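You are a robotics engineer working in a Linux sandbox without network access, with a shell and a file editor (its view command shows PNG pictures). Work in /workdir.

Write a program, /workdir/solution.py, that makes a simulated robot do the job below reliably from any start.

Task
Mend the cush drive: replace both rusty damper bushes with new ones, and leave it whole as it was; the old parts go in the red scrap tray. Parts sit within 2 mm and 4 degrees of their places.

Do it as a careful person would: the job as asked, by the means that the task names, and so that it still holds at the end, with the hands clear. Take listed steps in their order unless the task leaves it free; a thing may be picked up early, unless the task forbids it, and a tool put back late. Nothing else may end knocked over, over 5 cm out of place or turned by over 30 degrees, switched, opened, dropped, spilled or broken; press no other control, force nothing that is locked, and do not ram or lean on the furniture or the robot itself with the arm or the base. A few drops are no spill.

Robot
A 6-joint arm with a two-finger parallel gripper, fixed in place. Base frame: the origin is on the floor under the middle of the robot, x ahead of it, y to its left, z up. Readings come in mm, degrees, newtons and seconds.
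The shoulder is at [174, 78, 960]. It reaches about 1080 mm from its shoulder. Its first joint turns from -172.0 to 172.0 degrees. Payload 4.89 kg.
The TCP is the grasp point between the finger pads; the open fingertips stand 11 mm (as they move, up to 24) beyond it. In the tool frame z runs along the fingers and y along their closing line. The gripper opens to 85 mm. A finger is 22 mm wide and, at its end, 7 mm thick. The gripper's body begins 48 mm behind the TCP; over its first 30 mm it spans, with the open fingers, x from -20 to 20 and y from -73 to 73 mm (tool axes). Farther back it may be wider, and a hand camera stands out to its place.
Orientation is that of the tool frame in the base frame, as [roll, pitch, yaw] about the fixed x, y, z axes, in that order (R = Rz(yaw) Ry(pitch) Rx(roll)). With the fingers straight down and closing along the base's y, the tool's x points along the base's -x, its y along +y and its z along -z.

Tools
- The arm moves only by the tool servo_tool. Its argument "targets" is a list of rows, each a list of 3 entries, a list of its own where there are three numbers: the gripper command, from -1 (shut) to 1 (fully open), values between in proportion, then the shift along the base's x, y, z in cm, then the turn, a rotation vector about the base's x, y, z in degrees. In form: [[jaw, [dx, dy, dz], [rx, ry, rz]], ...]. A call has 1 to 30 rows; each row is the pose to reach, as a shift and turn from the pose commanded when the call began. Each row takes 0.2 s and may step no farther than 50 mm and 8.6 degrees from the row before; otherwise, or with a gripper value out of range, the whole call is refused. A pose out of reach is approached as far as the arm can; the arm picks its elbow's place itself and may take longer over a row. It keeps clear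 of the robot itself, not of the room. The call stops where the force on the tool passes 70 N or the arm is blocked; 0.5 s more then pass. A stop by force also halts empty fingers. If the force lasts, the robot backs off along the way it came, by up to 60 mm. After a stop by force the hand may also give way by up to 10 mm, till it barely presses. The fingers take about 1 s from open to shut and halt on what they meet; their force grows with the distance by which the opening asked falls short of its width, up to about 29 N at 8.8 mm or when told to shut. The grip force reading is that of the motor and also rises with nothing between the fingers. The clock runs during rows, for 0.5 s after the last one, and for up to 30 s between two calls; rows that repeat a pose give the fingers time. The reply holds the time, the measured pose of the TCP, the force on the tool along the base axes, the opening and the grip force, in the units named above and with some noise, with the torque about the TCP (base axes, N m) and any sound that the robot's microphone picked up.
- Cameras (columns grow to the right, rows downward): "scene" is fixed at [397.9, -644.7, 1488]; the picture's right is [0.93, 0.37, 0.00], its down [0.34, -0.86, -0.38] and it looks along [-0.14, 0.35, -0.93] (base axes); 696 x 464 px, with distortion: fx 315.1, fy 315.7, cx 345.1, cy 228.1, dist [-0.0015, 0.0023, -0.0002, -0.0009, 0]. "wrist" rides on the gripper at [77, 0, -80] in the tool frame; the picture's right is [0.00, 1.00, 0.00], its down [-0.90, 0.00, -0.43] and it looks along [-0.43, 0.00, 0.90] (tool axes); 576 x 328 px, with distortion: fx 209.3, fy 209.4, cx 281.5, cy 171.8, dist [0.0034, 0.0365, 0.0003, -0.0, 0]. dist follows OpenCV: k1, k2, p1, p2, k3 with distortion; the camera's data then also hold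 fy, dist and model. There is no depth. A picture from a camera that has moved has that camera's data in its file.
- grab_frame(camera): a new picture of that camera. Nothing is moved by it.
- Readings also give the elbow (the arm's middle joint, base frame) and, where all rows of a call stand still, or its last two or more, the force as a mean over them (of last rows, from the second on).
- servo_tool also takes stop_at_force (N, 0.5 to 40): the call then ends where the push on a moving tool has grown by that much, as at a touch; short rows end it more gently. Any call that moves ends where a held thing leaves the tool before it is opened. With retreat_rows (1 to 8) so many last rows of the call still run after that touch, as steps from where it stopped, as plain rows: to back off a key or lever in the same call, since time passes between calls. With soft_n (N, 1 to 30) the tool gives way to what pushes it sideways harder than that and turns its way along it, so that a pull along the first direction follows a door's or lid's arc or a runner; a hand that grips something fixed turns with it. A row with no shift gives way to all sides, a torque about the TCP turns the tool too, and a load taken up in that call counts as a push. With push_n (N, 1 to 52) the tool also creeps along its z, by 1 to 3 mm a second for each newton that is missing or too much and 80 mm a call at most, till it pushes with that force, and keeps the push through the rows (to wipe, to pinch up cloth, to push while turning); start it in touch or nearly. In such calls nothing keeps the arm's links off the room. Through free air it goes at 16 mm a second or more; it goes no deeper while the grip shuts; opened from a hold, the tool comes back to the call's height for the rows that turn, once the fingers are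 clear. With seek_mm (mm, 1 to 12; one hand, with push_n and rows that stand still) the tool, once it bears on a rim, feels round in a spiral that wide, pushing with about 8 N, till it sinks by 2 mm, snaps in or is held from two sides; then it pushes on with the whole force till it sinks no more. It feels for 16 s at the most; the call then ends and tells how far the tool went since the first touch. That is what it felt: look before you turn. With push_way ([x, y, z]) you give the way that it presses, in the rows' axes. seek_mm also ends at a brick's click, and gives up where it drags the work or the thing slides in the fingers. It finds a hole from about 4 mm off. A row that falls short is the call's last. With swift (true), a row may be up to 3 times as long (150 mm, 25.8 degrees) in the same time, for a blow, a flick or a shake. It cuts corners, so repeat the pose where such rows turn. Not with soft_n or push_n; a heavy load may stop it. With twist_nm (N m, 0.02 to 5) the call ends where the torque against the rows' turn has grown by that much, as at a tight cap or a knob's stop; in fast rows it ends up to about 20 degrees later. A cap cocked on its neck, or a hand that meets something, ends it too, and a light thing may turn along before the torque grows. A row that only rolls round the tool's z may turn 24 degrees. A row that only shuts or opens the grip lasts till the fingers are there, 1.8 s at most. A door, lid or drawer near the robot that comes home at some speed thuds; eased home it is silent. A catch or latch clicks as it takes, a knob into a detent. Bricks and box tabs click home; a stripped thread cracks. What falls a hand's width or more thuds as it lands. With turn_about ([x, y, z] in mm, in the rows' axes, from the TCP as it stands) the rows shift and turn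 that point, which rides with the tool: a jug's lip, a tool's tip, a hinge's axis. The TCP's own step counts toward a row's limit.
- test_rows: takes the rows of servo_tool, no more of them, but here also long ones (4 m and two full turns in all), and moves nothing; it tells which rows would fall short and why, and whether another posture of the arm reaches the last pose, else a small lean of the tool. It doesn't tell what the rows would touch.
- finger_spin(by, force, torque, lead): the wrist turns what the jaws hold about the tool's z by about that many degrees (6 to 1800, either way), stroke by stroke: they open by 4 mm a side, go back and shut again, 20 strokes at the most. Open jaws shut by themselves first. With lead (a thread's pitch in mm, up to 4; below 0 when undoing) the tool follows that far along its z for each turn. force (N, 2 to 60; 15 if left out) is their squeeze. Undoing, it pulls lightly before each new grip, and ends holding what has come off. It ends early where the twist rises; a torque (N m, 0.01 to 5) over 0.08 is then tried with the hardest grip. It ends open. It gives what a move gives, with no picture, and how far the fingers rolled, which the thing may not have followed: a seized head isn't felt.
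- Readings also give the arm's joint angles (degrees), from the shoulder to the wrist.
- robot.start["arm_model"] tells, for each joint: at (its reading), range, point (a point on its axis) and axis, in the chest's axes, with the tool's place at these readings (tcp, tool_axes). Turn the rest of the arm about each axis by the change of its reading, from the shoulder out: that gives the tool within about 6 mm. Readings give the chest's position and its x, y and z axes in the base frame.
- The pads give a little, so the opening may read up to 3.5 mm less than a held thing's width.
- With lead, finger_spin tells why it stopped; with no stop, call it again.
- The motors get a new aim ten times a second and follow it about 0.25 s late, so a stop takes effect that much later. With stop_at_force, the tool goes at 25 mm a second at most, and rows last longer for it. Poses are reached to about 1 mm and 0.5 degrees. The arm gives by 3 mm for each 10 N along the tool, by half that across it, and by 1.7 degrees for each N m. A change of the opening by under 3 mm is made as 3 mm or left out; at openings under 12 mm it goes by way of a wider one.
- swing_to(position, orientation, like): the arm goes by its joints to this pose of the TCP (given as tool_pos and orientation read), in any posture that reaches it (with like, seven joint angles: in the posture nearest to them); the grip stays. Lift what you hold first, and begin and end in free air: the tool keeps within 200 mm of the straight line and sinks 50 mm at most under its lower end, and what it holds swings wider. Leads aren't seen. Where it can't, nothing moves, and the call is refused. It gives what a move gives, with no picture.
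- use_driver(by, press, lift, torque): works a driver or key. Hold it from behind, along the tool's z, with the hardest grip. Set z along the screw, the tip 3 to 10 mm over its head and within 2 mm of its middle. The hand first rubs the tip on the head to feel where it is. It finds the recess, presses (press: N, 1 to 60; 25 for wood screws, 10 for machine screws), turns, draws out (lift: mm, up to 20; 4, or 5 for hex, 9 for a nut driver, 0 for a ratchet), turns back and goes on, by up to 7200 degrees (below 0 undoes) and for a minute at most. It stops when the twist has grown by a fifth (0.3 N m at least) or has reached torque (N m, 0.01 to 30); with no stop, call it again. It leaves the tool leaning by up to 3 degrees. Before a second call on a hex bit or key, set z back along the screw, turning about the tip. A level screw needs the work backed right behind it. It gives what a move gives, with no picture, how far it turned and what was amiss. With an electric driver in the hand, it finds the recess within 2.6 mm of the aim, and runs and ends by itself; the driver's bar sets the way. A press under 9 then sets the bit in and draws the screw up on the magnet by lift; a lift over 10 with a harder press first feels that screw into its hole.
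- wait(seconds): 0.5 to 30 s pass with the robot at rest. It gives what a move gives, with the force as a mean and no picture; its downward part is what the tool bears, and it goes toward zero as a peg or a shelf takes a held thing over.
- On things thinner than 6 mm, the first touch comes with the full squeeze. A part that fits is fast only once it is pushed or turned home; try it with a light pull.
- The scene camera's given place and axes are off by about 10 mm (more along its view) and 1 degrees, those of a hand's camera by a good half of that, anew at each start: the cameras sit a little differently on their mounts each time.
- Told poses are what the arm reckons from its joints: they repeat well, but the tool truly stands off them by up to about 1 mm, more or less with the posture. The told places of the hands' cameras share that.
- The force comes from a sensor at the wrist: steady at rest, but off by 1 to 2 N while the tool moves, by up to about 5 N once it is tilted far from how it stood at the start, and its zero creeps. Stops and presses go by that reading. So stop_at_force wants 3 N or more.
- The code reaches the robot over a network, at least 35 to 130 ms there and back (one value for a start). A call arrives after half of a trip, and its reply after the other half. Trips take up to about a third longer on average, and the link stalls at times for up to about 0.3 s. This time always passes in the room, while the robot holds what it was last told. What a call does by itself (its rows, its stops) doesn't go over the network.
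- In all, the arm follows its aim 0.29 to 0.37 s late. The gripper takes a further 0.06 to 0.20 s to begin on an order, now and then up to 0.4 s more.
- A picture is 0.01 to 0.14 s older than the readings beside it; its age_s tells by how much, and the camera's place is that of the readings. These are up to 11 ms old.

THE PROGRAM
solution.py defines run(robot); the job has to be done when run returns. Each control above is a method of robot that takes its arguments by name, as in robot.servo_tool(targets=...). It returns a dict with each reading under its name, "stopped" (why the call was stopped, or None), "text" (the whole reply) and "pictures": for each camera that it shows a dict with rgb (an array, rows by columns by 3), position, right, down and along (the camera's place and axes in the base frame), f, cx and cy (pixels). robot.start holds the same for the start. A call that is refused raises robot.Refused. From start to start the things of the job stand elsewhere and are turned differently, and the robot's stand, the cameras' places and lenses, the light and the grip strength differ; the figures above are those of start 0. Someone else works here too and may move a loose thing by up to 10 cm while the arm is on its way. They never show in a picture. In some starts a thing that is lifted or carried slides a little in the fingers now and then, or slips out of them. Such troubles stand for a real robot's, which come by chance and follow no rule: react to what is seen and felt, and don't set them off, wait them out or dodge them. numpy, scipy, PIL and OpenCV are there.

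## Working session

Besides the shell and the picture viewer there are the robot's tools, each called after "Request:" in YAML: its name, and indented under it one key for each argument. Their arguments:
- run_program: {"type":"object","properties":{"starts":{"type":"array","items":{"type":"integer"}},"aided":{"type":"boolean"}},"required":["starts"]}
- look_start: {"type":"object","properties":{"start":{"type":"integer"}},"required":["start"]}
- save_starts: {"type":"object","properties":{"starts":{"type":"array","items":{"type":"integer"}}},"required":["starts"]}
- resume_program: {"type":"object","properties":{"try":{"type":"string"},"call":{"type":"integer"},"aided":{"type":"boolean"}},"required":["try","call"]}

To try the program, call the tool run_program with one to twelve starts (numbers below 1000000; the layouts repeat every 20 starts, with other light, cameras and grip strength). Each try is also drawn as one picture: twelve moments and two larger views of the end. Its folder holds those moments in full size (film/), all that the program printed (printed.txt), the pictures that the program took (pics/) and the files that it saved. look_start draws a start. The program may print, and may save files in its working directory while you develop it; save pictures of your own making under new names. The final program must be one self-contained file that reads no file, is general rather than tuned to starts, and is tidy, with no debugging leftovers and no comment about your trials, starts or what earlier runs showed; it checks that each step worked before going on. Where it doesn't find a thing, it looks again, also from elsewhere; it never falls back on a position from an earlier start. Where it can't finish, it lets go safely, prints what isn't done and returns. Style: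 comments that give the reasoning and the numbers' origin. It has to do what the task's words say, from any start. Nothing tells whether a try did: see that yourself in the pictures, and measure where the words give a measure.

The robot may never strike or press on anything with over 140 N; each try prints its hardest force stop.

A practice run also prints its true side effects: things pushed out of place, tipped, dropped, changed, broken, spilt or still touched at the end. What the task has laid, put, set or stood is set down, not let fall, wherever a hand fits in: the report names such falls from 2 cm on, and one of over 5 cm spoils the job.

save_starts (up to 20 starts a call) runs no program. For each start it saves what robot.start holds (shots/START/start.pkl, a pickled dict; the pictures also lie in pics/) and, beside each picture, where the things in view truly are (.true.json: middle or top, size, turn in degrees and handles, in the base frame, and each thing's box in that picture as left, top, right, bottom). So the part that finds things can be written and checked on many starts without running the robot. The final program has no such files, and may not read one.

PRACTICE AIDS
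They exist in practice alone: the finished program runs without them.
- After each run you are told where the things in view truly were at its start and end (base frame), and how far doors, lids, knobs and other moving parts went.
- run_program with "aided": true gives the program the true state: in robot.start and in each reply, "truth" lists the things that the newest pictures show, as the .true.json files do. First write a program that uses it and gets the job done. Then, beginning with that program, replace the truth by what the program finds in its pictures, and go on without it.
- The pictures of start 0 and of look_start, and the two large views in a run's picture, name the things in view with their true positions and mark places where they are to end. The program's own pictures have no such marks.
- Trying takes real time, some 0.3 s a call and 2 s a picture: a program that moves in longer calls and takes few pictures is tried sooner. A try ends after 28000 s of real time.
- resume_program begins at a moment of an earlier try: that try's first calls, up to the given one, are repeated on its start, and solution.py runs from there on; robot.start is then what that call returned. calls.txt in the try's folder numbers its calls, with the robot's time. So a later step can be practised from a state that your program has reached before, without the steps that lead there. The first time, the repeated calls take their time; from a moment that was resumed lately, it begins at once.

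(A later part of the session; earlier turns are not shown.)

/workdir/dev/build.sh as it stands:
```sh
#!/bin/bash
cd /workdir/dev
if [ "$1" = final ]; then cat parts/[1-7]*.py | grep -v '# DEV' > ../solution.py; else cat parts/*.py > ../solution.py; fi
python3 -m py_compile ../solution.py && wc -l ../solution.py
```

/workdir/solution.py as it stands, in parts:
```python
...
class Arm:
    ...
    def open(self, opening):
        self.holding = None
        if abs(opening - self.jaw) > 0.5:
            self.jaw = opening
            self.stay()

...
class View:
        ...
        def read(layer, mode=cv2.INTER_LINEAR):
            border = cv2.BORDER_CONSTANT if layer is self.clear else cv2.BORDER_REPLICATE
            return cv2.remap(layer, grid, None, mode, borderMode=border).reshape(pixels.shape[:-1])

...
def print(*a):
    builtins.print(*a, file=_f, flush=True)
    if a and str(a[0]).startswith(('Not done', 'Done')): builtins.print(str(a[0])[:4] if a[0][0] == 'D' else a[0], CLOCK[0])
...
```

Request:
run_program:
  starts: [131,132,133,134,135,136,137,138,139,140,141,142]

```text
start 131: the program ran to its end; ended at 412 s after 219 calls; force stops 0; side effects: none; picture: runs/045_start131/film.png
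truly, at the start (base frame, mm): damper bush middle [561.0, -402.0, 755.0], turned 148.0 degrees; damper bush middle [379.0, -568.0, 755.0], turned -97.0 degrees; sprocket carrier middle [597.0, -230.0, 829.0], turned -135.0 degrees; rusty damper bush middle [598.0, -188.0, 807.0], turned -135.0 degrees; cush scrap top [405.0, -347.0, 744.0], turned -53.0 degrees; steel plate middle [697.0, -35.0, 750.0], turned -114.0 degrees; steel plate middle [796.0, 64.0, 750.0], turned -128.0 degrees
truly, at the end (base frame, mm): sprocket carrier middle [597.0, -230.0, 829.0], turned -135.0 degrees; rusty damper bush middle [382.0, -337.0, 759.0], turned -78.0 degrees; rusty damper bush middle [423.0, -364.0, 759.0], turned -90.0 degrees; cush scrap top [405.0, -347.0, 744.0], turned -53.0 degrees; steel plate middle [697.0, -35.0, 750.0], turned -114.0 degrees; pressure plate middle [799.0, -137.0, 760.0], turned -125.0 degrees; red scrap tray middle [405.0, -347.0, 753.0], turned -53.0 degrees; plate rest middle [798.0, -37.0, 744.0], turned -135.0 degrees; cush drive leaflet middle [644.0, -571.0, 873.0], turned -131.0 degrees; steel plate middle [796.0, 64.0, 750.0], turned -128.0 degrees; steel plate middle [898.0, -38.0, 750.0], turned -100.0 degrees
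Done 411.9

start 132: the program ran to its end; ended at 417 s after 225 calls; force stops 0; side effects: none; picture: runs/045_start132/film.png
truly, at the start (base frame, mm): damper bush middle [576.0, 398.0, 755.0], turned 139.0 degrees; damper bush middle [492.0, 395.0, 755.0], turned -80.0 degrees; damper bush middle [301.0, 485.0, 807.0], turned -45.0 degrees; sprocket carrier middle [301.0, 527.0, 829.0], turned -45.0 degrees; cush scrap top [537.0, 262.0, 744.0], turned -45.0 degrees; red scrap tray middle [537.0, 262.0, 753.0], turned -45.0 degrees
truly, at the end (base frame, mm): sprocket carrier middle [301.0, 527.0, 829.0], turned -45.0 degrees; rusty damper bush middle [559.0, 272.0, 759.0], turned -17.0 degrees; rusty damper bush middle [516.0, 248.0, 759.0], turned -14.0 degrees; cush scrap top [537.0, 262.0, 744.0], turned -45.0 degrees; steel plate middle [106.0, 626.0, 750.0], turned -24.0 degrees; pressure plate middle [208.0, 728.0, 760.0], turned -35.0 degrees; plate rest middle [107.0, 727.0, 744.0], turned -45.0 degrees; steel plate middle [7.0, 725.0, 750.0], turned -38.0 degrees; steel plate middle [109.0, 827.0, 750.0], turned -10.0 degrees; red scrap tray middle [537.0, 262.0, 753.0], turned -45.0 degrees; cush drive leaflet middle [693.0, 613.0, 873.0], turned -34.0 degrees
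Done 417.2

start 133: the program ran to its end; ended at 412 s after 211 calls; force stops 0; side effects: none; picture: runs/045_start133/film.png
truly, at the start (base frame, mm): damper bush middle [875.0, 37.0, 755.0], turned -146.0 degrees; damper bush middle [896.0, -167.0, 755.0], turned -35.0 degrees; damper bush middle [705.0, 180.0, 807.0], turned -90.0 degrees; sprocket carrier middle [735.0, 210.0, 829.0], turned -90.0 degrees; cush scrap top [742.0, -86.0, 744.0], turned -21.0 degrees; red scrap tray middle [742.0, -86.0, 753.0], turned -21.0 degrees
truly, at the end (base frame, mm): sprocket carrier middle [735.0, 210.0, 829.0], turned -90.0 degrees; rusty damper bush middle [766.0, -90.0, 759.0], turned -52.0 degrees; rusty damper bush middle [717.0, -86.0, 759.0], turned -50.0 degrees; cush scrap top [742.0, -86.0, 744.0], turned -21.0 degrees; steel plate middle [668.0, 418.0, 750.0], turned -69.0 degrees; pressure plate middle [812.0, 418.0, 760.0], turned -80.0 degrees; plate rest middle [740.0, 488.0, 744.0], turned -90.0 degrees; red scrap tray middle [742.0, -86.0, 753.0], turned -21.0 degrees; cush drive leaflet middle [1070.0, 31.0, 873.0], turned -81.0 degrees; steel plate middle [668.0, 558.0, 750.0], turned -83.0 degrees; steel plate middle [812.0, 558.0, 750.0], turned -55.0 degrees
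Done 411.9

start 134: the program ran to its end; ended at 441 s after 224 calls; force stops 0; side effects: none; picture: runs/045_start134/film.png
truly, at the start (base frame, mm): damper bush middle [717.0, 181.0, 755.0], turned 176.0 degrees; damper bush middle [663.0, 81.0, 755.0], turned -147.0 degrees; damper bush middle [605.0, 280.0, 807.0], turned -90.0 degrees; sprocket carrier middle [635.0, 310.0, 829.0], turned -90.0 degrees; cush scrap top [704.0, -123.0, 744.0], turned -57.0 degrees; red scrap tray middle [704.0, -123.0, 753.0], turned -57.0 degrees
truly, at the end (base frame, mm): sprocket carrier middle [635.0, 310.0, 829.0], turned -90.0 degrees; rusty damper bush middle [681.0, -121.0, 759.0], turned -53.0 degrees; rusty damper bush middle [727.0, -130.0, 759.0], turned -56.0 degrees; cush scrap top [704.0, -123.0, 744.0], turned -57.0 degrees; steel plate middle [568.0, 518.0, 750.0], turned -69.0 degrees; pressure plate middle [712.0, 518.0, 760.0], turned -80.0 degrees; plate rest middle [640.0, 588.0, 744.0], turned -90.0 degrees; cush drive leaflet middle [952.0, 226.0, 873.0], turned -83.0 degrees; steel plate middle [568.0, 658.0, 750.0], turned -83.0 degrees; steel plate middle [712.0, 658.0, 750.0], turned -55.0 degrees
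Done 440.5

start 135: the program ran to its end; ended at 588 s after 323 calls; force stops 0; side effects: none; picture: runs/045_start135/film.png
truly, at the start (base frame, mm): damper bush middle [639.0, -77.0, 755.0], turned 114.0 degrees; damper bush middle [645.0, 47.0, 755.0], turned -138.0 degrees; sprocket carrier middle [535.0, 210.0, 829.0], turned -90.0 degrees; cush scrap top [498.0, -4.0, 744.0], turned 121.0 degrees; pressure plate middle [612.0, 418.0, 760.0], turned -80.0 degrees; red scrap tray middle [498.0, -4.0, 753.0], turned 121.0 degrees; steel plate middle [468.0, 418.0, 750.0], turned -69.0 degrees; cush drive leaflet middle [878.0, 46.0, 873.0], turned -97.0 degrees; plate rest middle [540.0, 488.0, 744.0], turned -90.0 degrees
truly, at the end (base frame, mm): sprocket carrier middle [535.0, 210.0, 829.0], turned -90.0 degrees; rusty damper bush middle [472.0, -6.0, 759.0], turned -45.0 degrees; rusty damper bush middle [521.0, -6.0, 759.0], turned -46.0 degrees; cush scrap top [498.0, -4.0, 744.0], turned 121.0 degrees; steel plate middle [468.0, 418.0, 750.0], turned -69.0 degrees; pressure plate middle [612.0, 418.0, 760.0], turned -80.0 degrees; red scrap tray middle [498.0, -4.0, 753.0], turned 121.0 degrees; plate rest middle [540.0, 488.0, 744.0], turned -90.0 degrees; cush drive leaflet middle [878.0, 46.0, 873.0], turned -97.0 degrees; steel plate middle [468.0, 558.0, 750.0], turned -83.0 degrees; steel plate middle [612.0, 558.0, 750.0], turned -55.0 degrees
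SLIP carry 32.0 call 153 [ 110. -163.   80.] from [ 109. -163.   31.]
Done 588.2

start 136: the program ran to its end; ended at 620 s after 315 calls; force stops 0; side effects: none; picture: runs/045_start136/film.png
truly, at the start (base frame, mm): damper bush middle [236.0, -777.0, 755.0], turned -12.0 degrees; damper bush middle [242.0, -637.0, 755.0], turned 70.0 degrees; sprocket carrier middle [410.0, -685.0, 829.0], turned -180.0 degrees; cush scrap top [55.0, -665.0, 744.0], turned -180.0 degrees
truly, at the end (base frame, mm): sprocket carrier middle [411.0, -685.0, 829.0], turned 180.0 degrees; rusty damper bush middle [52.0, -637.0, 759.0], turned -128.0 degrees; rusty damper bush middle [56.0, -688.0, 759.0], turned -136.0 degrees; cush scrap top [55.0, -665.0, 744.0], turned -180.0 degrees; steel plate middle [618.0, -618.0, 750.0], turned -159.0 degrees; pressure plate middle [618.0, -762.0, 760.0], turned -170.0 degrees; cush drive leaflet middle [314.0, -955.0, 873.0], turned -176.0 degrees; plate rest middle [688.0, -690.0, 744.0], turned -180.0 degrees; steel plate middle [758.0, -618.0, 750.0], turned -173.0 degrees; steel plate middle [758.0, -762.0, 750.0], turned -145.0 degrees; red scrap tray middle [55.0, -665.0, 753.0], turned -180.0 degrees
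SLIP carry 32.0 call 105 [-103.   42.   81.] from [-168.   47.   31.]
SLIP carry 32.0 call 159 [-80.  84.  81.] from [-122.  105.   31.]
SLIP carry 32.0 call 195 [-30. -30. 143.] from [-30. -30.  83.]
SLIP carry 32.0 call 236 [-107.  -63.   81.] from [-175.  -93.   31.]
Done 619.9

start 137: the program ran to its end; ended at 411 s after 216 calls; force stops 0; side effects: none; picture: runs/045_start137/film.png
truly, at the start (base frame, mm): damper bush middle [457.0, -322.0, 755.0], turned 63.0 degrees; damper bush middle [534.0, -330.0, 755.0], turned 129.0 degrees; sprocket carrier middle [668.0, -159.0, 829.0], turned -135.0 degrees; cush scrap top [430.0, -445.0, 744.0], turned 48.0 degrees; red scrap tray middle [430.0, -445.0, 753.0], turned 48.0 degrees; cush drive leaflet middle [796.0, -466.0, 873.0], turned -148.0 degrees
truly, at the end (base frame, mm): sprocket carrier middle [668.0, -159.0, 829.0], turned -135.0 degrees; rusty damper bush middle [413.0, -425.0, 759.0], turned -96.0 degrees; rusty damper bush middle [447.0, -465.0, 759.0], turned -95.0 degrees; cush scrap top [430.0, -445.0, 744.0], turned 48.0 degrees; steel plate middle [768.0, 35.0, 750.0], turned -114.0 degrees; pressure plate middle [870.0, -66.0, 760.0], turned -125.0 degrees; plate rest middle [868.0, 34.0, 744.0], turned -135.0 degrees; cush drive leaflet middle [796.0, -466.0, 873.0], turned -148.0 degrees; steel plate middle [867.0, 134.0, 750.0], turned -128.0 degrees; steel plate middle [969.0, 33.0, 750.0], turned -100.0 degrees; red scrap tray middle [430.0, -445.0, 753.0], turned 48.0 degrees
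Done 411.2

start 138: the program ran to its end; ended at 405 s after 215 calls; force stops 0; side effects: none; picture: runs/045_start138/film.png
truly, at the start (base frame, mm): damper bush middle [617.0, 39.0, 755.0], turned -104.0 degrees; damper bush middle [637.0, 164.0, 755.0], turned -174.0 degrees; sprocket carrier middle [535.0, 310.0, 829.0], turned -90.0 degrees; cush scrap top [490.0, 123.0, 744.0], turned 54.0 degrees; steel plate middle [468.0, 518.0, 750.0], turned -69.0 degrees; steel plate middle [468.0, 658.0, 750.0], turned -83.0 degrees
truly, at the end (base frame, mm): sprocket carrier middle [535.0, 310.0, 829.0], turned -90.0 degrees; rusty damper bush middle [464.0, 119.0, 759.0], turned -32.0 degrees; rusty damper bush middle [513.0, 131.0, 759.0], turned -29.0 degrees; cush scrap top [490.0, 123.0, 744.0], turned 54.0 degrees; red scrap tray middle [490.0, 123.0, 753.0], turned 54.0 degrees; steel plate middle [468.0, 518.0, 750.0], turned -69.0 degrees; pressure plate middle [612.0, 518.0, 760.0], turned -80.0 degrees; plate rest middle [540.0, 588.0, 744.0], turned -90.0 degrees; cush drive leaflet middle [878.0, 155.0, 873.0], turned -77.0 degrees; steel plate middle [468.0, 658.0, 750.0], turned -83.0 degrees; steel plate middle [612.0, 658.0, 750.0], turned -55.0 degrees
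Done 404.7

start 139: the program ran to its end; ended at 429 s after 215 calls; force stops 0; side effects: none; picture: runs/045_start139/film.png
truly, at the start (base frame, mm): damper bush middle [695.0, -7.0, 755.0], turned 150.0 degrees; damper bush middle [697.0, 86.0, 755.0], turned 42.0 degrees; sprocket carrier middle [585.0, 310.0, 829.0], turned -90.0 degrees; cush scrap top [553.0, 135.0, 744.0], turned -51.0 degrees
truly, at the end (base frame, mm): sprocket carrier middle [585.0, 309.0, 829.0], turned -90.0 degrees; rusty damper bush middle [529.0, 127.0, 759.0], turned -31.0 degrees; rusty damper bush middle [576.0, 139.0, 759.0], turned -30.0 degrees; cush scrap top [553.0, 135.0, 744.0], turned -51.0 degrees; red scrap tray middle [553.0, 135.0, 753.0], turned -51.0 degrees; steel plate middle [518.0, 518.0, 750.0], turned -69.0 degrees; pressure plate middle [662.0, 518.0, 760.0], turned -80.0 degrees; plate rest middle [590.0, 588.0, 744.0], turned -90.0 degrees; cush drive leaflet middle [900.0, 209.0, 873.0], turned -96.0 degrees; steel plate middle [518.0, 658.0, 750.0], turned -83.0 degrees; steel plate middle [662.0, 658.0, 750.0], turned -55.0 degrees
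Done 429.4

start 140: the program ran to its end; ended at 413 s after 220 calls; force stops 0; side effects: none; picture: runs/045_start140/film.png
truly, at the start (base frame, mm): damper bush middle [167.0, -772.0, 755.0], turned 7.0 degrees; damper bush middle [90.0, -671.0, 755.0], turned -130.0 degrees; sprocket carrier middle [310.0, -685.0, 829.0], turned -180.0 degrees; cush scrap top [-20.0, -795.0, 744.0], turned -19.0 degrees; red scrap tray middle [-20.0, -795.0, 753.0], turned -19.0 degrees
truly, at the end (base frame, mm): sprocket carrier middle [310.0, -685.0, 829.0], turned 180.0 degrees; rusty damper bush middle [-18.0, -772.0, 759.0], turned -140.0 degrees; rusty damper bush middle [-22.0, -820.0, 759.0], turned -141.0 degrees; cush scrap top [-20.0, -795.0, 744.0], turned -19.0 degrees; steel plate middle [518.0, -618.0, 750.0], turned -159.0 degrees; pressure plate middle [518.0, -762.0, 760.0], turned -170.0 degrees; plate rest middle [588.0, -690.0, 744.0], turned -180.0 degrees; cush drive leaflet middle [157.0, -1021.0, 873.0], turned 175.0 degrees; red scrap tray middle [-20.0, -795.0, 753.0], turned -19.0 degrees; steel plate middle [658.0, -618.0, 750.0], turned -173.0 degrees; steel plate middle [658.0, -762.0, 750.0], turned -145.0 degrees
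Done 412.8

start 141: the program ran to its end; ended at 416 s after 225 calls; force stops 0; side effects: none; picture: runs/045_start141/film.png
truly, at the start (base frame, mm): damper bush middle [684.0, 86.0, 755.0], turned 179.0 degrees; damper bush middle [550.0, -45.0, 755.0], turned -29.0 degrees; sprocket carrier middle [535.0, 310.0, 829.0], turned -90.0 degrees; cush scrap top [539.0, 129.0, 744.0], turned 63.0 degrees
truly, at the end (base frame, mm): sprocket carrier middle [535.0, 310.0, 829.0], turned -90.0 degrees; rusty damper bush middle [561.0, 136.0, 759.0], turned -30.0 degrees; rusty damper bush middle [518.0, 123.0, 759.0], turned -28.0 degrees; cush scrap top [539.0, 129.0, 744.0], turned 64.0 degrees; red scrap tray middle [539.0, 129.0, 753.0], turned 64.0 degrees; steel plate middle [468.0, 518.0, 750.0], turned -69.0 degrees; pressure plate middle [612.0, 518.0, 760.0], turned -80.0 degrees; plate rest middle [540.0, 588.0, 744.0], turned -90.0 degrees; cush drive leaflet middle [844.0, 206.0, 873.0], turned -87.0 degrees; steel plate middle [468.0, 658.0, 750.0], turned -83.0 degrees; steel plate middle [612.0, 658.0, 750.0], turned -55.0 degrees
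Done 415.5

start 142: the program ran to its end; ended at 418 s after 214 calls; force stops 0; side effects: none; picture: runs/045_start142/film.png
truly, at the start (base frame, mm): damper bush middle [664.0, 405.0, 755.0], turned 117.0 degrees; damper bush middle [425.0, 568.0, 755.0], turned 94.0 degrees; sprocket carrier middle [301.0, 527.0, 829.0], turned -45.0 degrees; cush scrap top [491.0, 354.0, 744.0], turned 168.0 degrees; red scrap tray middle [491.0, 354.0, 753.0], turned 168.0 degrees
truly, at the end (base frame, mm): sprocket carrier middle [301.0, 527.0, 829.0], turned -45.0 degrees; rusty damper bush middle [511.0, 368.0, 759.0], turned -6.0 degrees; rusty damper bush middle [474.0, 334.0, 759.0], turned -3.0 degrees; cush scrap top [491.0, 354.0, 744.0], turned 168.0 degrees; steel plate middle [106.0, 626.0, 750.0], turned -24.0 degrees; pressure plate middle [208.0, 728.0, 760.0], turned -35.0 degrees; red scrap tray middle [491.0, 354.0, 753.0], turned 168.0 degrees; plate rest middle [107.0, 727.0, 744.0], turned -45.0 degrees; cush drive leaflet middle [641.0, 671.0, 873.0], turned -49.0 degrees; steel plate middle [7.0, 725.0, 750.0], turned -38.0 degrees; steel plate middle [109.0, 827.0, 750.0], turned -10.0 degrees
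Done 417.7
```

```bash
cd /workdir && dev/build.sh final && cp solution.py dev/final_v6.py && cp -r dev/parts dev/parts_v6 && awk 'length>100 {print FNR}' solution.py; grep -nE "DEV|QUALITY|open\(|pickle|truth|print" solution.py | grep -v "arm.open\|def open"; python3 -m pyflakes solution.py 2>&1 | head; python3 - <<'E'
import ast,re
s=open('/workdir/solution.py').read(); t=ast.parse(s)
names=[n.name for n in ast.walk(t) if isinstance(n,(ast.FunctionDef,ast.ClassDef))]+[x.id for n in t.body if isinstance(n,ast.Assign) for y in n.targets for x in ast.walk(y) if isinstance(x,ast.Name)]
print([n for n in set(names) if len(re.findall(r'\b'+n+r'\b',s))<2])
print([a for a in set(re.findall(r'self\.(\w+)',s)) if len(re.findall(r'\.'+a+r'\b',s))<2 and a not in names])
E
sed -n '/^# -* the pictures/,/^def carrier_turn/p' solution.py | head -5; grep -n "^# ----" solution.py
```

```text
1516 ../solution.py
379:    the height, and rules out the smaller sprockets printed on the leaflet.
1087:            print("The hand couldn't be emptied and drawn clear.")
1513:        print("Done: both bushes are changed and the carrier is home.")
1515:        print(f"Not done: {', '.join(name for name, _ in steps)}; {why}.")
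python3.13: No module named pyflakes
[]
[]
98:# ---------------------------------------------------------------------------------- the arm
249:# ------------------------------------------------------------------------------ the cameras
375:# ------------------------------------------------------------------------- finding the parts
724:# ---------------------------------------------------------------------------------- the job
```

```bash
cd /workdir && grep -v "# DEV" dev/parts/30_view.py
```

```text
# ------------------------------------------------------------------------------ the cameras

def lens(picture, points):
    """Pixels of points given in the camera's axes (OpenCV's distortion model)."""
    depth = np.maximum(points[..., 2], 1.0)
    x, y = np.clip(points[..., 0] / depth, -3, 3), np.clip(points[..., 1] / depth, -3, 3)
    k1, k2, p1, p2, k3 = picture.get("dist", np.zeros(5))
    r2 = x * x + y * y
    gain = 1 + r2 * (k1 + r2 * (k2 + r2 * k3))
    u = x * gain + 2 * p1 * x * y + p2 * (r2 + 2 * x * x)
    v = y * gain + p1 * (r2 + 2 * y * y) + 2 * p2 * x * y
    return np.stack([picture["f"] * u + picture["cx"],
                     picture.get("fy", picture["f"]) * v + picture["cy"]], -1)


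def told_axes(picture):
    return Rotation.from_matrix(np.column_stack(
        [picture["right"], picture["down"], picture["along"]])).as_matrix()


def box(xs, ys, zs):
    return np.array([[x, y, z] for x in xs for y in ys for z in zs], float)


class Mount:
    """The hand camera's place on the tool: the told one plus a correction (shift, turn)."""

    def __init__(self, picture, tool_pos, tool_axes):
        self.told_pos = tool_axes.T @ (picture["position"] - tool_pos)
        self.told_axes = tool_axes.T @ told_axes(picture)
        self.correction = np.zeros(6)

    def pose(self, tool_pos, tool_axes):
        return (tool_pos + tool_axes @ (self.told_pos + self.correction[:3]),
                tool_axes @ turn(self.correction[3:]) @ self.told_axes)


class View:
    """A picture with its camera's pose. A hand-camera view follows later mount corrections.

    Colours are judged by red = ln(R/G) and yellow = ln(G/B), which shade doesn't change. The
    light's cast adds a constant to each; `cast` takes it off again.
    """

    def __init__(self, picture, cast=(0.0, 0.0), mount=None, tool=None, opening=85.0, laden=False):
        self.picture, self.mount, self.tool = picture, mount, tool
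        rgb = picture["rgb"].astype(np.float32)
        self.grey = rgb.mean(2)
        logs = np.log(cv2.GaussianBlur(rgb, (0, 0), 0.8) + 6.0)
        self.light = logs.mean(2)
        self.red = logs[..., 0] - logs[..., 1] - np.float32(cast[0])
        self.yellow = logs[..., 1] - logs[..., 2] - np.float32(cast[1])
        self.clear = np.ones(self.grey.shape, np.uint8)
        self.clear[[0, 1, -2, -1]] = self.clear[:, [0, 1, -2, -1]] = 0
        if mount:
            self.hide_hand(opening, laden)

    def pose(self):
        if self.mount:
            return self.mount.pose(*self.tool)
        return np.array(self.picture["position"], float), told_axes(self.picture)

    def hide_hand(self, opening, laden):
        """Mask the fingers, their links and a held bush, each as a slightly generous block."""
        half, tip = opening / 2, tip_reach(opening)
        blocks = [box((-18, 18), (-18, 18), (tip - 14, tip + 24))] if laden else []
        for side in (-1, 1):
            pad = box((-13, 13), (side * (half - 1.5), side * (half + 9)), (tip + 2,))
            knuckle = box((-14, 14), (side * (half - 1), side * (half + 15)), (tip - 39,))
            link = box((-15, 15), (side * max(half - 14, 12), side * 66), (-58,))
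            blocks += [np.vstack([pad, knuckle]), np.vstack([knuckle, link])]
        for block in blocks:
            pixels = self.project(self.tool[0] + block @ self.tool[1].T)
            cv2.fillConvexPoly(self.clear, cv2.convexHull(np.round(pixels).astype(np.int32)), 0)

    def project(self, points):
        pos, axes = self.pose()
        return lens(self.picture, (np.asarray(points, float) - pos) @ axes)

    def lookup(self, points):
        """A function that reads any layer of the picture at these points, and which are seen."""
        pixels = self.project(points).astype(np.float32)
        grid = pixels.reshape(-1, pixels.shape[-2], 2)

        def read(layer, mode=cv2.INTER_LINEAR):
            border = cv2.BORDER_CONSTANT if layer is self.clear else cv2.BORDER_REPLICATE
            return cv2.remap(layer, grid, None, mode, borderMode=border).reshape(pixels.shape[:-1])

        return read, read(self.clear, cv2.INTER_NEAREST) > 0


def level_grid(centre, half, cell, axes=np.eye(3)):
    """Points of a square patch of plane; its columns run along x and its rows along y."""
    ticks = np.arange(-round(half / cell), round(half / cell) + 1) * cell
    x, y = np.meshgrid(ticks, ticks)
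    return centre + x[..., None] * axes[:, 0] + y[..., None] * axes[:, 1]


def correlate(image, kernel):
    return cv2.filter2D(image.astype(np.float32), -1, kernel.astype(np.float32),
                        borderType=cv2.BORDER_CONSTANT)


def peak(score):
    return np.unravel_index(np.argmax(score), score.shape)


def peaks(score, grid, least, spacing, most=8):
    """(score, point) of each maximum over `least`, the highest first."""
    score, found = score.copy(), []
    while score.max() > least and len(found) < most:
        found.append((float(score.max()), grid[peak(score)]))
        score[np.linalg.norm(grid - found[-1][1], axis=-1) < spacing] = least
    return found


def colour_cast(picture):
    """The cast that brings the green bench top to its own colour, red -0.115 and yellow 0.115."""
    view = View(picture)
    green, warm = (view.yellow - view.red) / 2, (view.yellow + view.red) / 2
    bench = (abs(green - 0.12) < 0.04) & (abs(warm) < 0.17) & (view.grey > 50)
    if bench.sum() < 2000:
        return 0.0, 0.0
    return np.median(view.red[bench]) + 0.115, np.median(view.yellow[bench]) - 0.115


# ------------------------------------------------------------------------- finding the parts

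def find_sprocket(view, around, half, heights):
    """Best match of a level yellow annulus, grey inside, of the sprocket's size. The size sets
    the height, and rules out the smaller sprockets printed on the leaflet.
    Returns (contrast, centre); the real one scores over 0.25."""
    cell = 4.0
    radius = np.linalg.norm(level_grid(np.zeros(3), 96, cell), axis=-1)
    zones = [(radius > 52) & (radius < 69), radius < 28, (radius > 77) & (radius < 92)]
    best = (-1.0, None)
    for z in heights:
        grid = level_grid(at_height(around, z), half, cell)
        read, seen = view.lookup(grid)
        colour = np.clip(read(view.yellow), 0.0, 0.7) * seen
        shares = [correlate(seen, zone / zone.sum()) for zone in zones]
        ring, inside, outside = (correlate(colour, zone / zone.sum()) / np.maximum(share, 0.01)
                                 for zone, share in zip(zones, shares))
        score = (ring - np.maximum(inside, outside) - 0.3 * (inside + outside)) * (shares[0] > 0.6)
        if score.max() > best[0]:
            best = (float(score.max()), grid[peak(score)])
    return best


def ring_scores(view, grid, edges):
    """For each grid point, the share of gradients round it that point the way they would on these
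    edges, whatever their strength. The true centre scores 0.45 to 0.85, other things under 0.4."""
    cell = np.linalg.norm(grid[0, 1] - grid[0, 0])
    read, seen = view.lookup(grid)
    smooth = cv2.GaussianBlur(read(view.grey), (0, 0), 0.5 / cell)
    dy, dx = np.gradient(np.log(smooth + 8.0), cell)
    weight = seen / (np.hypot(dx, dy) + 0.06)
    x, y, _ = np.moveaxis(level_grid(np.zeros(3), edges[-1][0] + 2.0, cell), -1, 0)
    radius = np.hypot(x, y) + 1e-6
    kernel = sum(sign * np.exp(-(radius - r) ** 2 / 0.5) for r, sign in edges)
    kernel /= abs(kernel).sum() * radius
    return correlate(dx * weight, kernel * x) + correlate(dy * weight, kernel * y)


def find_rings(view, guess, edges, search, axis=UP):
    """Centre of concentric edges on the plane through `guess`, to about 0.1 pixel, or None."""
    axes = tilted(axis)
    grid = level_grid(guess, search + edges[-1][0] + 2.0, 0.5, axes)
    score = ring_scores(view, grid, edges) * (np.linalg.norm(grid - guess, axis=-1) <= search)
    centre = grid[peak(score)]
    # Refined by the edges along 48 spokes, and circles through them that shed outliers. Blur widens
    # thin rings, so each circle gets a radius of its own.
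    spokes = np.array([heading(a) for a in np.arange(0, 360, 7.5)])
    along = np.arange(-2.0, 2.01, 0.1)
    for _ in range(2):
        terms, found, valid = [], [], []
        for own, (r, sign) in zip(np.eye(len(edges)), edges):
            read, seen = view.lookup(centre + (spokes @ axes.T)[:, None] * (r + along)[:, None])
            slope = sign * ndimage.gaussian_filter1d(read(view.grey, cv2.INTER_CUBIC), 3.0, order=1,
                                                     mode="nearest")
            crest = np.clip(slope - 0.6 * slope.max(1, keepdims=True), 0.0, None) + 1e-9
            found.append(crest @ along / crest.sum(1))
            valid.append(seen.all(1) & (slope.max(1) > 0.15))
            terms.append(np.column_stack([spokes[:, :2], np.tile(own, (len(spokes), 1))]))
        terms, found, valid = np.vstack(terms), np.concatenate(found), np.concatenate(valid)
        weight = valid.astype(float)
        for _ in range(6):
            fit = np.linalg.lstsq(terms * weight[:, None], found * weight, rcond=None)[0]
            miss = terms @ fit - found
            weight = valid / np.hypot(1.0, miss / 0.2)
        centre = centre + axes[:, :2] @ fit[:2]
    return centre if score.max() > 0.38 and np.mean(valid & (abs(miss) < 0.5)) > 0.5 else None
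```

Request:
run_program:
  starts: [143,144,145,146,147,148,149,150,151,152,153,154]

```text
start 143: the program ran to its end; ended at 428 s after 224 calls; force stops 0; side effects: none; picture: runs/046_start143/film.png
truly, at the start (base frame, mm): damper bush middle [705.0, 85.0, 755.0], turned -52.0 degrees; damper bush middle [545.0, 41.0, 755.0], turned 102.0 degrees; damper bush middle [555.0, 180.0, 807.0], turned -90.0 degrees; sprocket carrier middle [585.0, 210.0, 829.0], turned -90.0 degrees; cush scrap top [669.0, -156.0, 744.0], turned -112.0 degrees; steel plate middle [518.0, 418.0, 750.0], turned -69.0 degrees; pressure plate middle [662.0, 418.0, 760.0], turned -80.0 degrees; plate rest middle [590.0, 488.0, 744.0], turned -90.0 degrees; steel plate middle [518.0, 558.0, 750.0], turned -83.0 degrees
truly, at the end (base frame, mm): damper bush middle [555.0, 180.0, 807.0], turned -90.0 degrees; sprocket carrier middle [585.0, 210.0, 829.0], turned -90.0 degrees; rusty damper bush middle [643.0, -149.0, 759.0], turned -60.0 degrees; rusty damper bush middle [690.0, -162.0, 759.0], turned -59.0 degrees; cush scrap top [669.0, -156.0, 744.0], turned -112.0 degrees; steel plate middle [518.0, 418.0, 750.0], turned -69.0 degrees; pressure plate middle [662.0, 418.0, 760.0], turned -80.0 degrees; plate rest middle [590.0, 488.0, 744.0], turned -90.0 degrees; cush drive leaflet middle [898.0, 33.0, 873.0], turned -96.0 degrees; steel plate middle [518.0, 558.0, 750.0], turned -83.0 degrees; steel plate middle [662.0, 558.0, 750.0], turned -55.0 degrees; red scrap tray middle [669.0, -156.0, 753.0], turned -112.0 degrees
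Done: both bushes are changed and the carrier is home.

start 144: the program ran to its end; ended at 390 s after 212 calls; force stops 0; side effects: none; picture: runs/046_start144/film.png
truly, at the start (base frame, mm): damper bush middle [822.0, 99.0, 755.0], turned -138.0 degrees; damper bush middle [795.0, -1.0, 755.0], turned 49.0 degrees; sprocket carrier middle [685.0, 210.0, 829.0], turned -90.0 degrees; cush scrap top [651.0, -49.0, 744.0], turned 147.0 degrees
truly, at the end (base frame, mm): sprocket carrier middle [685.0, 210.0, 829.0], turned -91.0 degrees; rusty damper bush middle [673.0, -53.0, 759.0], turned -50.0 degrees; rusty damper bush middle [630.0, -41.0, 759.0], turned -61.0 degrees; cush scrap top [651.0, -49.0, 744.0], turned 147.0 degrees; steel plate middle [618.0, 418.0, 750.0], turned -69.0 degrees; pressure plate middle [762.0, 418.0, 760.0], turned -80.0 degrees; red scrap tray middle [651.0, -49.0, 753.0], turned 147.0 degrees; cush drive leaflet middle [973.0, 71.0, 873.0], turned -89.0 degrees; plate rest middle [690.0, 488.0, 744.0], turned -90.0 degrees; steel plate middle [618.0, 558.0, 750.0], turned -83.0 degrees; steel plate middle [762.0, 558.0, 750.0], turned -55.0 degrees
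Done: both bushes are changed and the carrier is home.

start 145: the program ran to its end; ended at 416 s after 216 calls; force stops 0; side effects: none; picture: runs/046_start145/film.png
truly, at the start (base frame, mm): damper bush middle [362.0, 663.0, 755.0], turned -18.0 degrees; damper bush middle [440.0, 559.0, 755.0], turned 132.0 degrees; sprocket carrier middle [230.0, 668.0, 829.0], turned -45.0 degrees; cush scrap top [288.0, 498.0, 744.0], turned -84.0 degrees; steel plate middle [35.0, 768.0, 750.0], turned -24.0 degrees
truly, at the end (base frame, mm): sprocket carrier middle [230.0, 668.0, 829.0], turned -46.0 degrees; rusty damper bush middle [300.0, 519.0, 759.0], turned 20.0 degrees; rusty damper bush middle [275.0, 477.0, 759.0], turned 17.0 degrees; cush scrap top [288.0, 498.0, 744.0], turned -84.0 degrees; red scrap tray middle [288.0, 498.0, 753.0], turned -84.0 degrees; steel plate middle [35.0, 768.0, 750.0], turned -24.0 degrees; pressure plate middle [137.0, 870.0, 760.0], turned -35.0 degrees; plate rest middle [37.0, 868.0, 744.0], turned -45.0 degrees; cush drive leaflet middle [542.0, 785.0, 873.0], turned -59.0 degrees; steel plate middle [-64.0, 867.0, 750.0], turned -38.0 degrees; steel plate middle [38.0, 969.0, 750.0], turned -10.0 degrees
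Done: both bushes are changed and the carrier is home.

start 146: the program ran to its end; ended at 436 s after 233 calls; force stops 0; side effects: none; picture: runs/046_start146/film.png
truly, at the start (base frame, mm): damper bush middle [283.0, 500.0, 755.0], turned -175.0 degrees; damper bush middle [639.0, 526.0, 755.0], turned 54.0 degrees; sprocket carrier middle [195.0, 633.0, 829.0], turned -45.0 degrees; cush scrap top [471.0, 424.0, 744.0], turned -46.0 degrees; red scrap tray middle [471.0, 424.0, 753.0], turned -46.0 degrees
truly, at the end (base frame, mm): sprocket carrier middle [195.0, 633.0, 829.0], turned -45.0 degrees; rusty damper bush middle [487.0, 440.0, 759.0], turned 1.0 degrees; rusty damper bush middle [452.0, 410.0, 759.0], turned -4.0 degrees; cush scrap top [471.0, 424.0, 744.0], turned -46.0 degrees; steel plate middle [0.0, 733.0, 750.0], turned -24.0 degrees; pressure plate middle [102.0, 834.0, 760.0], turned -35.0 degrees; cush drive leaflet middle [465.0, 796.0, 873.0], turned -34.0 degrees; plate rest middle [1.0, 833.0, 744.0], turned -45.0 degrees; red scrap tray middle [471.0, 424.0, 753.0], turned -46.0 degrees; steel plate middle [-99.0, 832.0, 750.0], turned -38.0 degrees; steel plate middle [3.0, 933.0, 750.0], turned -10.0 degrees
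Done: both bushes are changed and the carrier is home.

start 147: the program ran to its end; ended at 1608 s after 851 calls; force stops 0; side effects: cush bush on the floor; picture: runs/046_start147/film.png
truly, at the start (base frame, mm): damper bush middle [818.0, 59.0, 755.0], turned 95.0 degrees; damper bush middle [648.0, 160.0, 755.0], turned 66.0 degrees; sprocket carrier middle [735.0, 310.0, 829.0], turned -90.0 degrees; cush scrap top [768.0, -58.0, 744.0], turned -92.0 degrees
truly, at the end (base frame, mm): damper bush middle [818.0, 59.0, 755.0], turned 95.0 degrees; damper bush middle [765.0, 339.0, 807.0], turned -90.0 degrees; damper bush middle [705.0, 280.0, 807.0], turned -90.0 degrees; sprocket carrier middle [757.0, 148.0, 767.0], turned -90.0 degrees; rusty damper bush middle [790.0, -61.0, 759.0], turned -50.0 degrees; rusty damper bush middle [705.0, 339.0, 807.0], turned -90.0 degrees; cush scrap top [768.0, -58.0, 744.0], turned -92.0 degrees; red scrap tray middle [768.0, -58.0, 753.0], turned -92.0 degrees; cush drive leaflet middle [1029.0, 116.0, 873.0], turned -91.0 degrees
Not done: changing the bushes, putting the carrier back on; a bush is missing.

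start 148: the program ran to its end; ended at 460 s after 249 calls; force stops 0; side effects: none; picture: runs/046_start148/film.png
truly, at the start (base frame, mm): damper bush middle [346.0, -611.0, 755.0], turned 117.0 degrees; damper bush middle [238.0, -565.0, 755.0], turned 154.0 degrees; damper bush middle [481.0, -555.0, 807.0], turned -180.0 degrees; sprocket carrier middle [510.0, -585.0, 829.0], turned -180.0 degrees; rusty damper bush middle [481.0, -615.0, 807.0], turned -180.0 degrees; cush scrap top [130.0, -600.0, 744.0], turned -1.0 degrees; red scrap tray middle [130.0, -600.0, 753.0], turned -1.0 degrees
truly, at the end (base frame, mm): sprocket carrier middle [510.0, -585.0, 829.0], turned -180.0 degrees; rusty damper bush middle [128.0, -576.0, 759.0], turned -130.0 degrees; rusty damper bush middle [132.0, -624.0, 759.0], turned -129.0 degrees; cush scrap top [130.0, -600.0, 744.0], turned -1.0 degrees; steel plate middle [718.0, -518.0, 750.0], turned -159.0 degrees; pressure plate middle [718.0, -662.0, 760.0], turned -170.0 degrees; cush drive leaflet middle [385.0, -859.0, 873.0], turned -175.0 degrees; plate rest middle [788.0, -590.0, 744.0], turned -180.0 degrees; steel plate middle [858.0, -518.0, 750.0], turned -173.0 degrees; steel plate middle [858.0, -662.0, 750.0], turned -145.0 degrees; red scrap tray middle [130.0, -600.0, 753.0], turned -1.0 degrees
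Done: both bushes are changed and the carrier is home.

start 149: the program ran to its end; ended at 422 s after 217 calls; force stops 0; side effects: none; picture: runs/046_start149/film.png
truly, at the start (base frame, mm): damper bush middle [793.0, 16.0, 755.0], turned 118.0 degrees; damper bush middle [830.0, -202.0, 755.0], turned -159.0 degrees; sprocket carrier middle [635.0, 210.0, 829.0], turned -90.0 degrees; cush scrap top [595.0, 36.0, 744.0], turned 94.0 degrees; steel plate middle [568.0, 418.0, 750.0], turned -69.0 degrees; steel plate middle [568.0, 558.0, 750.0], turned -83.0 degrees; plate rest middle [640.0, 488.0, 744.0], turned -90.0 degrees; clutch lifter middle [565.0, 688.0, 755.0], turned -90.0 degrees; parts board middle [565.0, 688.0, 749.0], turned -90.0 degrees
truly, at the end (base frame, mm): sprocket carrier middle [635.0, 210.0, 829.0], turned -90.0 degrees; rusty damper bush middle [573.0, 34.0, 759.0], turned -39.0 degrees; rusty damper bush middle [617.0, 37.0, 759.0], turned -41.0 degrees; cush scrap top [595.0, 36.0, 744.0], turned 94.0 degrees; red scrap tray middle [595.0, 36.0, 753.0], turned 94.0 degrees; steel plate middle [568.0, 418.0, 750.0], turned -69.0 degrees; pressure plate middle [712.0, 418.0, 760.0], turned -80.0 degrees; plate rest middle [640.0, 488.0, 744.0], turned -90.0 degrees; cush drive leaflet middle [952.0, 114.0, 873.0], turned -88.0 degrees; steel plate middle [568.0, 558.0, 750.0], turned -83.0 degrees; steel plate middle [712.0, 558.0, 750.0], turned -55.0 degrees
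Done: both bushes are changed and the carrier is home.

start 150: the program ran to its end; ended at 411 s after 222 calls; force stops 0; side effects: none; picture: runs/046_start150/film.png
truly, at the start (base frame, mm): damper bush middle [633.0, 623.0, 755.0], turned 49.0 degrees; damper bush middle [337.0, 666.0, 755.0], turned 132.0 degrees; sprocket carrier middle [265.0, 774.0, 829.0], turned -45.0 degrees; cush scrap top [444.0, 576.0, 744.0], turned -126.0 degrees; steel plate middle [71.0, 874.0, 750.0], turned -24.0 degrees
truly, at the end (base frame, mm): sprocket carrier middle [265.0, 774.0, 829.0], turned -45.0 degrees; rusty damper bush middle [458.0, 596.0, 759.0], turned 12.0 degrees; rusty damper bush middle [433.0, 556.0, 759.0], turned 14.0 degrees; cush scrap top [444.0, 576.0, 744.0], turned -126.0 degrees; steel plate middle [71.0, 874.0, 750.0], turned -24.0 degrees; pressure plate middle [172.0, 976.0, 760.0], turned -35.0 degrees; red scrap tray middle [444.0, 576.0, 753.0], turned -126.0 degrees; plate rest middle [72.0, 974.0, 744.0], turned -45.0 degrees; cush drive leaflet middle [562.0, 924.0, 873.0], turned -36.0 degrees; steel plate middle [-28.0, 973.0, 750.0], turned -38.0 degrees; steel plate middle [73.0, 1075.0, 750.0], turned -10.0 degrees
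Done: both bushes are changed and the carrier is home.

start 151: the program ran to its end; ended at 411 s after 219 calls; force stops 0; side effects: none; picture: runs/046_start151/film.png
truly, at the start (base frame, mm): damper bush middle [561.0, -402.0, 755.0], turned 148.0 degrees; damper bush middle [379.0, -568.0, 755.0], turned -97.0 degrees; sprocket carrier middle [597.0, -230.0, 829.0], turned -135.0 degrees; cush scrap top [405.0, -347.0, 744.0], turned -53.0 degrees; red scrap tray middle [405.0, -347.0, 753.0], turned -53.0 degrees
truly, at the end (base frame, mm): sprocket carrier middle [597.0, -230.0, 829.0], turned -135.0 degrees; rusty damper bush middle [390.0, -329.0, 759.0], turned -93.0 degrees; rusty damper bush middle [423.0, -367.0, 759.0], turned -91.0 degrees; cush scrap top [405.0, -347.0, 744.0], turned -53.0 degrees; steel plate middle [697.0, -35.0, 750.0], turned -114.0 degrees; pressure plate middle [799.0, -137.0, 760.0], turned -125.0 degrees; red scrap tray middle [405.0, -347.0, 753.0], turned -53.0 degrees; plate rest middle [798.0, -37.0, 744.0], turned -135.0 degrees; cush drive leaflet middle [644.0, -571.0, 873.0], turned -131.0 degrees; steel plate middle [796.0, 64.0, 750.0], turned -128.0 degrees; steel plate middle [898.0, -38.0, 750.0], turned -100.0 degrees
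Done: both bushes are changed and the carrier is home.

start 152: the program ran to its end; ended at 399 s after 220 calls; force stops 0; side effects: none; picture: runs/046_start152/film.png
truly, at the start (base frame, mm): damper bush middle [576.0, 398.0, 755.0], turned 139.0 degrees; damper bush middle [492.0, 395.0, 755.0], turned -80.0 degrees; sprocket carrier middle [301.0, 527.0, 829.0], turned -45.0 degrees; cush scrap top [537.0, 262.0, 744.0], turned -45.0 degrees; steel plate middle [106.0, 626.0, 750.0], turned -24.0 degrees; steel plate middle [7.0, 725.0, 750.0], turned -38.0 degrees; plate rest middle [107.0, 727.0, 744.0], turned -45.0 degrees; pressure plate middle [208.0, 728.0, 760.0], turned -35.0 degrees
truly, at the end (base frame, mm): sprocket carrier middle [301.0, 527.0, 829.0], turned -45.0 degrees; rusty damper bush middle [559.0, 272.0, 759.0], turned -16.0 degrees; rusty damper bush middle [513.0, 249.0, 759.0], turned -18.0 degrees; cush scrap top [537.0, 262.0, 744.0], turned -45.0 degrees; steel plate middle [106.0, 626.0, 750.0], turned -24.0 degrees; pressure plate middle [208.0, 728.0, 760.0], turned -35.0 degrees; plate rest middle [107.0, 727.0, 744.0], turned -45.0 degrees; steel plate middle [7.0, 725.0, 750.0], turned -38.0 degrees; steel plate middle [109.0, 827.0, 750.0], turned -10.0 degrees; red scrap tray middle [537.0, 262.0, 753.0], turned -45.0 degrees; cush drive leaflet middle [693.0, 613.0, 873.0], turned -34.0 degrees
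Done: both bushes are changed and the carrier is home.

start 153: the program ran to its end; ended at 439 s after 236 calls; force stops 0; side effects: none; picture: runs/046_start153/film.png
truly, at the start (base frame, mm): damper bush middle [875.0, 37.0, 755.0], turned -146.0 degrees; damper bush middle [896.0, -166.0, 755.0], turned -34.0 degrees; damper bush middle [705.0, 180.0, 807.0], turned -90.0 degrees; sprocket carrier middle [735.0, 210.0, 829.0], turned -90.0 degrees; cush scrap top [742.0, -86.0, 744.0], turned -21.0 degrees; steel plate middle [668.0, 418.0, 750.0], turned -69.0 degrees; steel plate middle [668.0, 558.0, 750.0], turned -83.0 degrees; plate rest middle [740.0, 488.0, 744.0], turned -90.0 degrees; pressure plate middle [812.0, 418.0, 760.0], turned -80.0 degrees
truly, at the end (base frame, mm): damper bush middle [705.0, 180.0, 807.0], turned -90.0 degrees; sprocket carrier middle [735.0, 210.0, 829.0], turned -90.0 degrees; rusty damper bush middle [768.0, -91.0, 759.0], turned -53.0 degrees; rusty damper bush middle [717.0, -83.0, 759.0], turned -54.0 degrees; cush scrap top [742.0, -86.0, 744.0], turned -21.0 degrees; steel plate middle [668.0, 418.0, 750.0], turned -69.0 degrees; pressure plate middle [812.0, 418.0, 760.0], turned -80.0 degrees; plate rest middle [740.0, 488.0, 744.0], turned -90.0 degrees; red scrap tray middle [742.0, -86.0, 753.0], turned -21.0 degrees; cush drive leaflet middle [1070.0, 31.0, 873.0], turned -81.0 degrees; steel plate middle [668.0, 558.0, 750.0], turned -83.0 degrees; steel plate middle [812.0, 558.0, 750.0], turned -55.0 degrees
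Done: both bushes are changed and the carrier is home.

start 154: the program ran to its end; ended at 423 s after 210 calls; force stops 0; side effects: none; picture: runs/046_start154/film.png
truly, at the start (base frame, mm): damper bush middle [717.0, 181.0, 755.0], turned 176.0 degrees; damper bush middle [663.0, 81.0, 755.0], turned -147.0 degrees; sprocket carrier middle [635.0, 310.0, 829.0], turned -90.0 degrees; cush scrap top [704.0, -123.0, 744.0], turned -57.0 degrees; steel plate middle [568.0, 518.0, 750.0], turned -69.0 degrees
truly, at the end (base frame, mm): sprocket carrier middle [635.0, 310.0, 829.0], turned -90.0 degrees; rusty damper bush middle [678.0, -122.0, 759.0], turned -55.0 degrees; rusty damper bush middle [725.0, -130.0, 759.0], turned -56.0 degrees; cush scrap top [704.0, -123.0, 744.0], turned -57.0 degrees; steel plate middle [568.0, 518.0, 750.0], turned -69.0 degrees; pressure plate middle [712.0, 518.0, 760.0], turned -80.0 degrees; plate rest middle [640.0, 588.0, 744.0], turned -90.0 degrees; cush drive leaflet middle [952.0, 226.0, 873.0], turned -83.0 degrees; steel plate middle [568.0, 658.0, 750.0], turned -83.0 degrees; steel plate middle [712.0, 658.0, 750.0], turned -55.0 degrees
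Done: both bushes are changed and the carrier is home.
```

View /workdir/runs/046_start147/film.png

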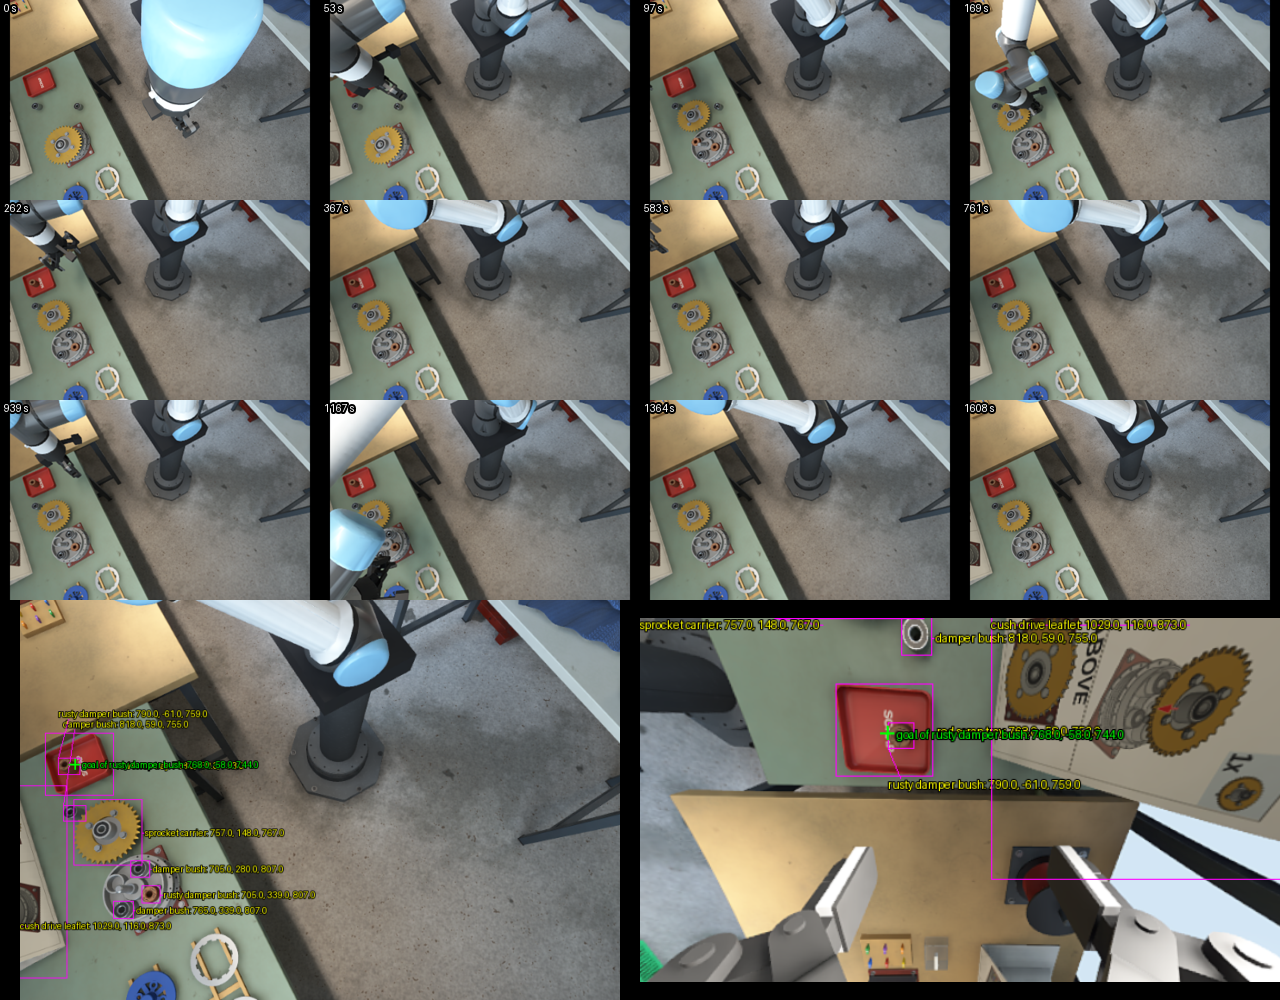

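```bash
cd /workdir; cat runs/046_start147/printed.txt | head; sed -n 85,135p runs/046_start147/calls.txt | tr '\n' ';'; ls runs/046_start147/pics | grep png | sort -n | sed -n 20,45p | tr '\n' ' '
```

```text
Not done: changing the bushes, putting the carrier back on; a bush is missing.
85 145.2 s servo_tool;86 146.5 s servo_tool;87 150.3 s servo_tool;88 151.2 s servo_tool;89 151.3 s grab_frame;90 153.9 s servo_tool;91 155.5 s servo_tool;92 155.6 s grab_frame;93 157.1 s servo_tool;94 158.6 s servo_tool;95 158.7 s grab_frame;96 160.3 s servo_tool;97 161.2 s servo_tool;98 166.5 s servo_tool;99 166.7 s grab_frame;100 168.6 s servo_tool;101 168.7 s grab_frame;102 170.9 s servo_tool;103 173.0 s servo_tool;104 174.0 s servo_tool;105 175.3 s servo_tool;106 177.1 s servo_tool;107 178.4 s servo_tool;108 180.5 s servo_tool;109 183.1 s servo_tool;110 184.8 s servo_tool;111 184.9 s grab_frame;112 187.8 s servo_tool;113 187.9 s grab_frame;114 190.9 s servo_tool;115 191.0 s grab_frame;116 193.9 s servo_tool;117 194.1 s grab_frame;118 199.2 s servo_tool;119 204.0 s servo_tool;120 208.3 s servo_tool;121 210.5 s servo_tool;122 212.2 s servo_tool;123 215.0 s servo_tool;124 215.1 s grab_frame;125 218.1 s servo_tool;126 219.6 s servo_tool;127 219.7 s grab_frame;128 222.4 s servo_tool;129 222.6 s grab_frame;130 225.5 s servo_tool;131 225.6 s grab_frame;132 228.1 s servo_tool;133 233.1 s servo_tool;134 234.6 s servo_tool;135 234.7 s grab_frame;057_wrist.png 071_wrist.png 075_wrist.png 077_wrist.png 080_wrist.png 082_wrist.png 085_wrist.png 109_wrist.png 112_wrist.png 116_wrist.png 120_wrist.png 123_wrist.png 134_wrist.png 137_wrist.png 139_wrist.png 141_wrist.png 150_wrist.png 153_wrist.png 156_wrist.png 158_wrist.png 163_wrist.png 165_wrist.png 167_wrist.png 171_wrist.png 173_wrist.png 175_wrist.png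 
```

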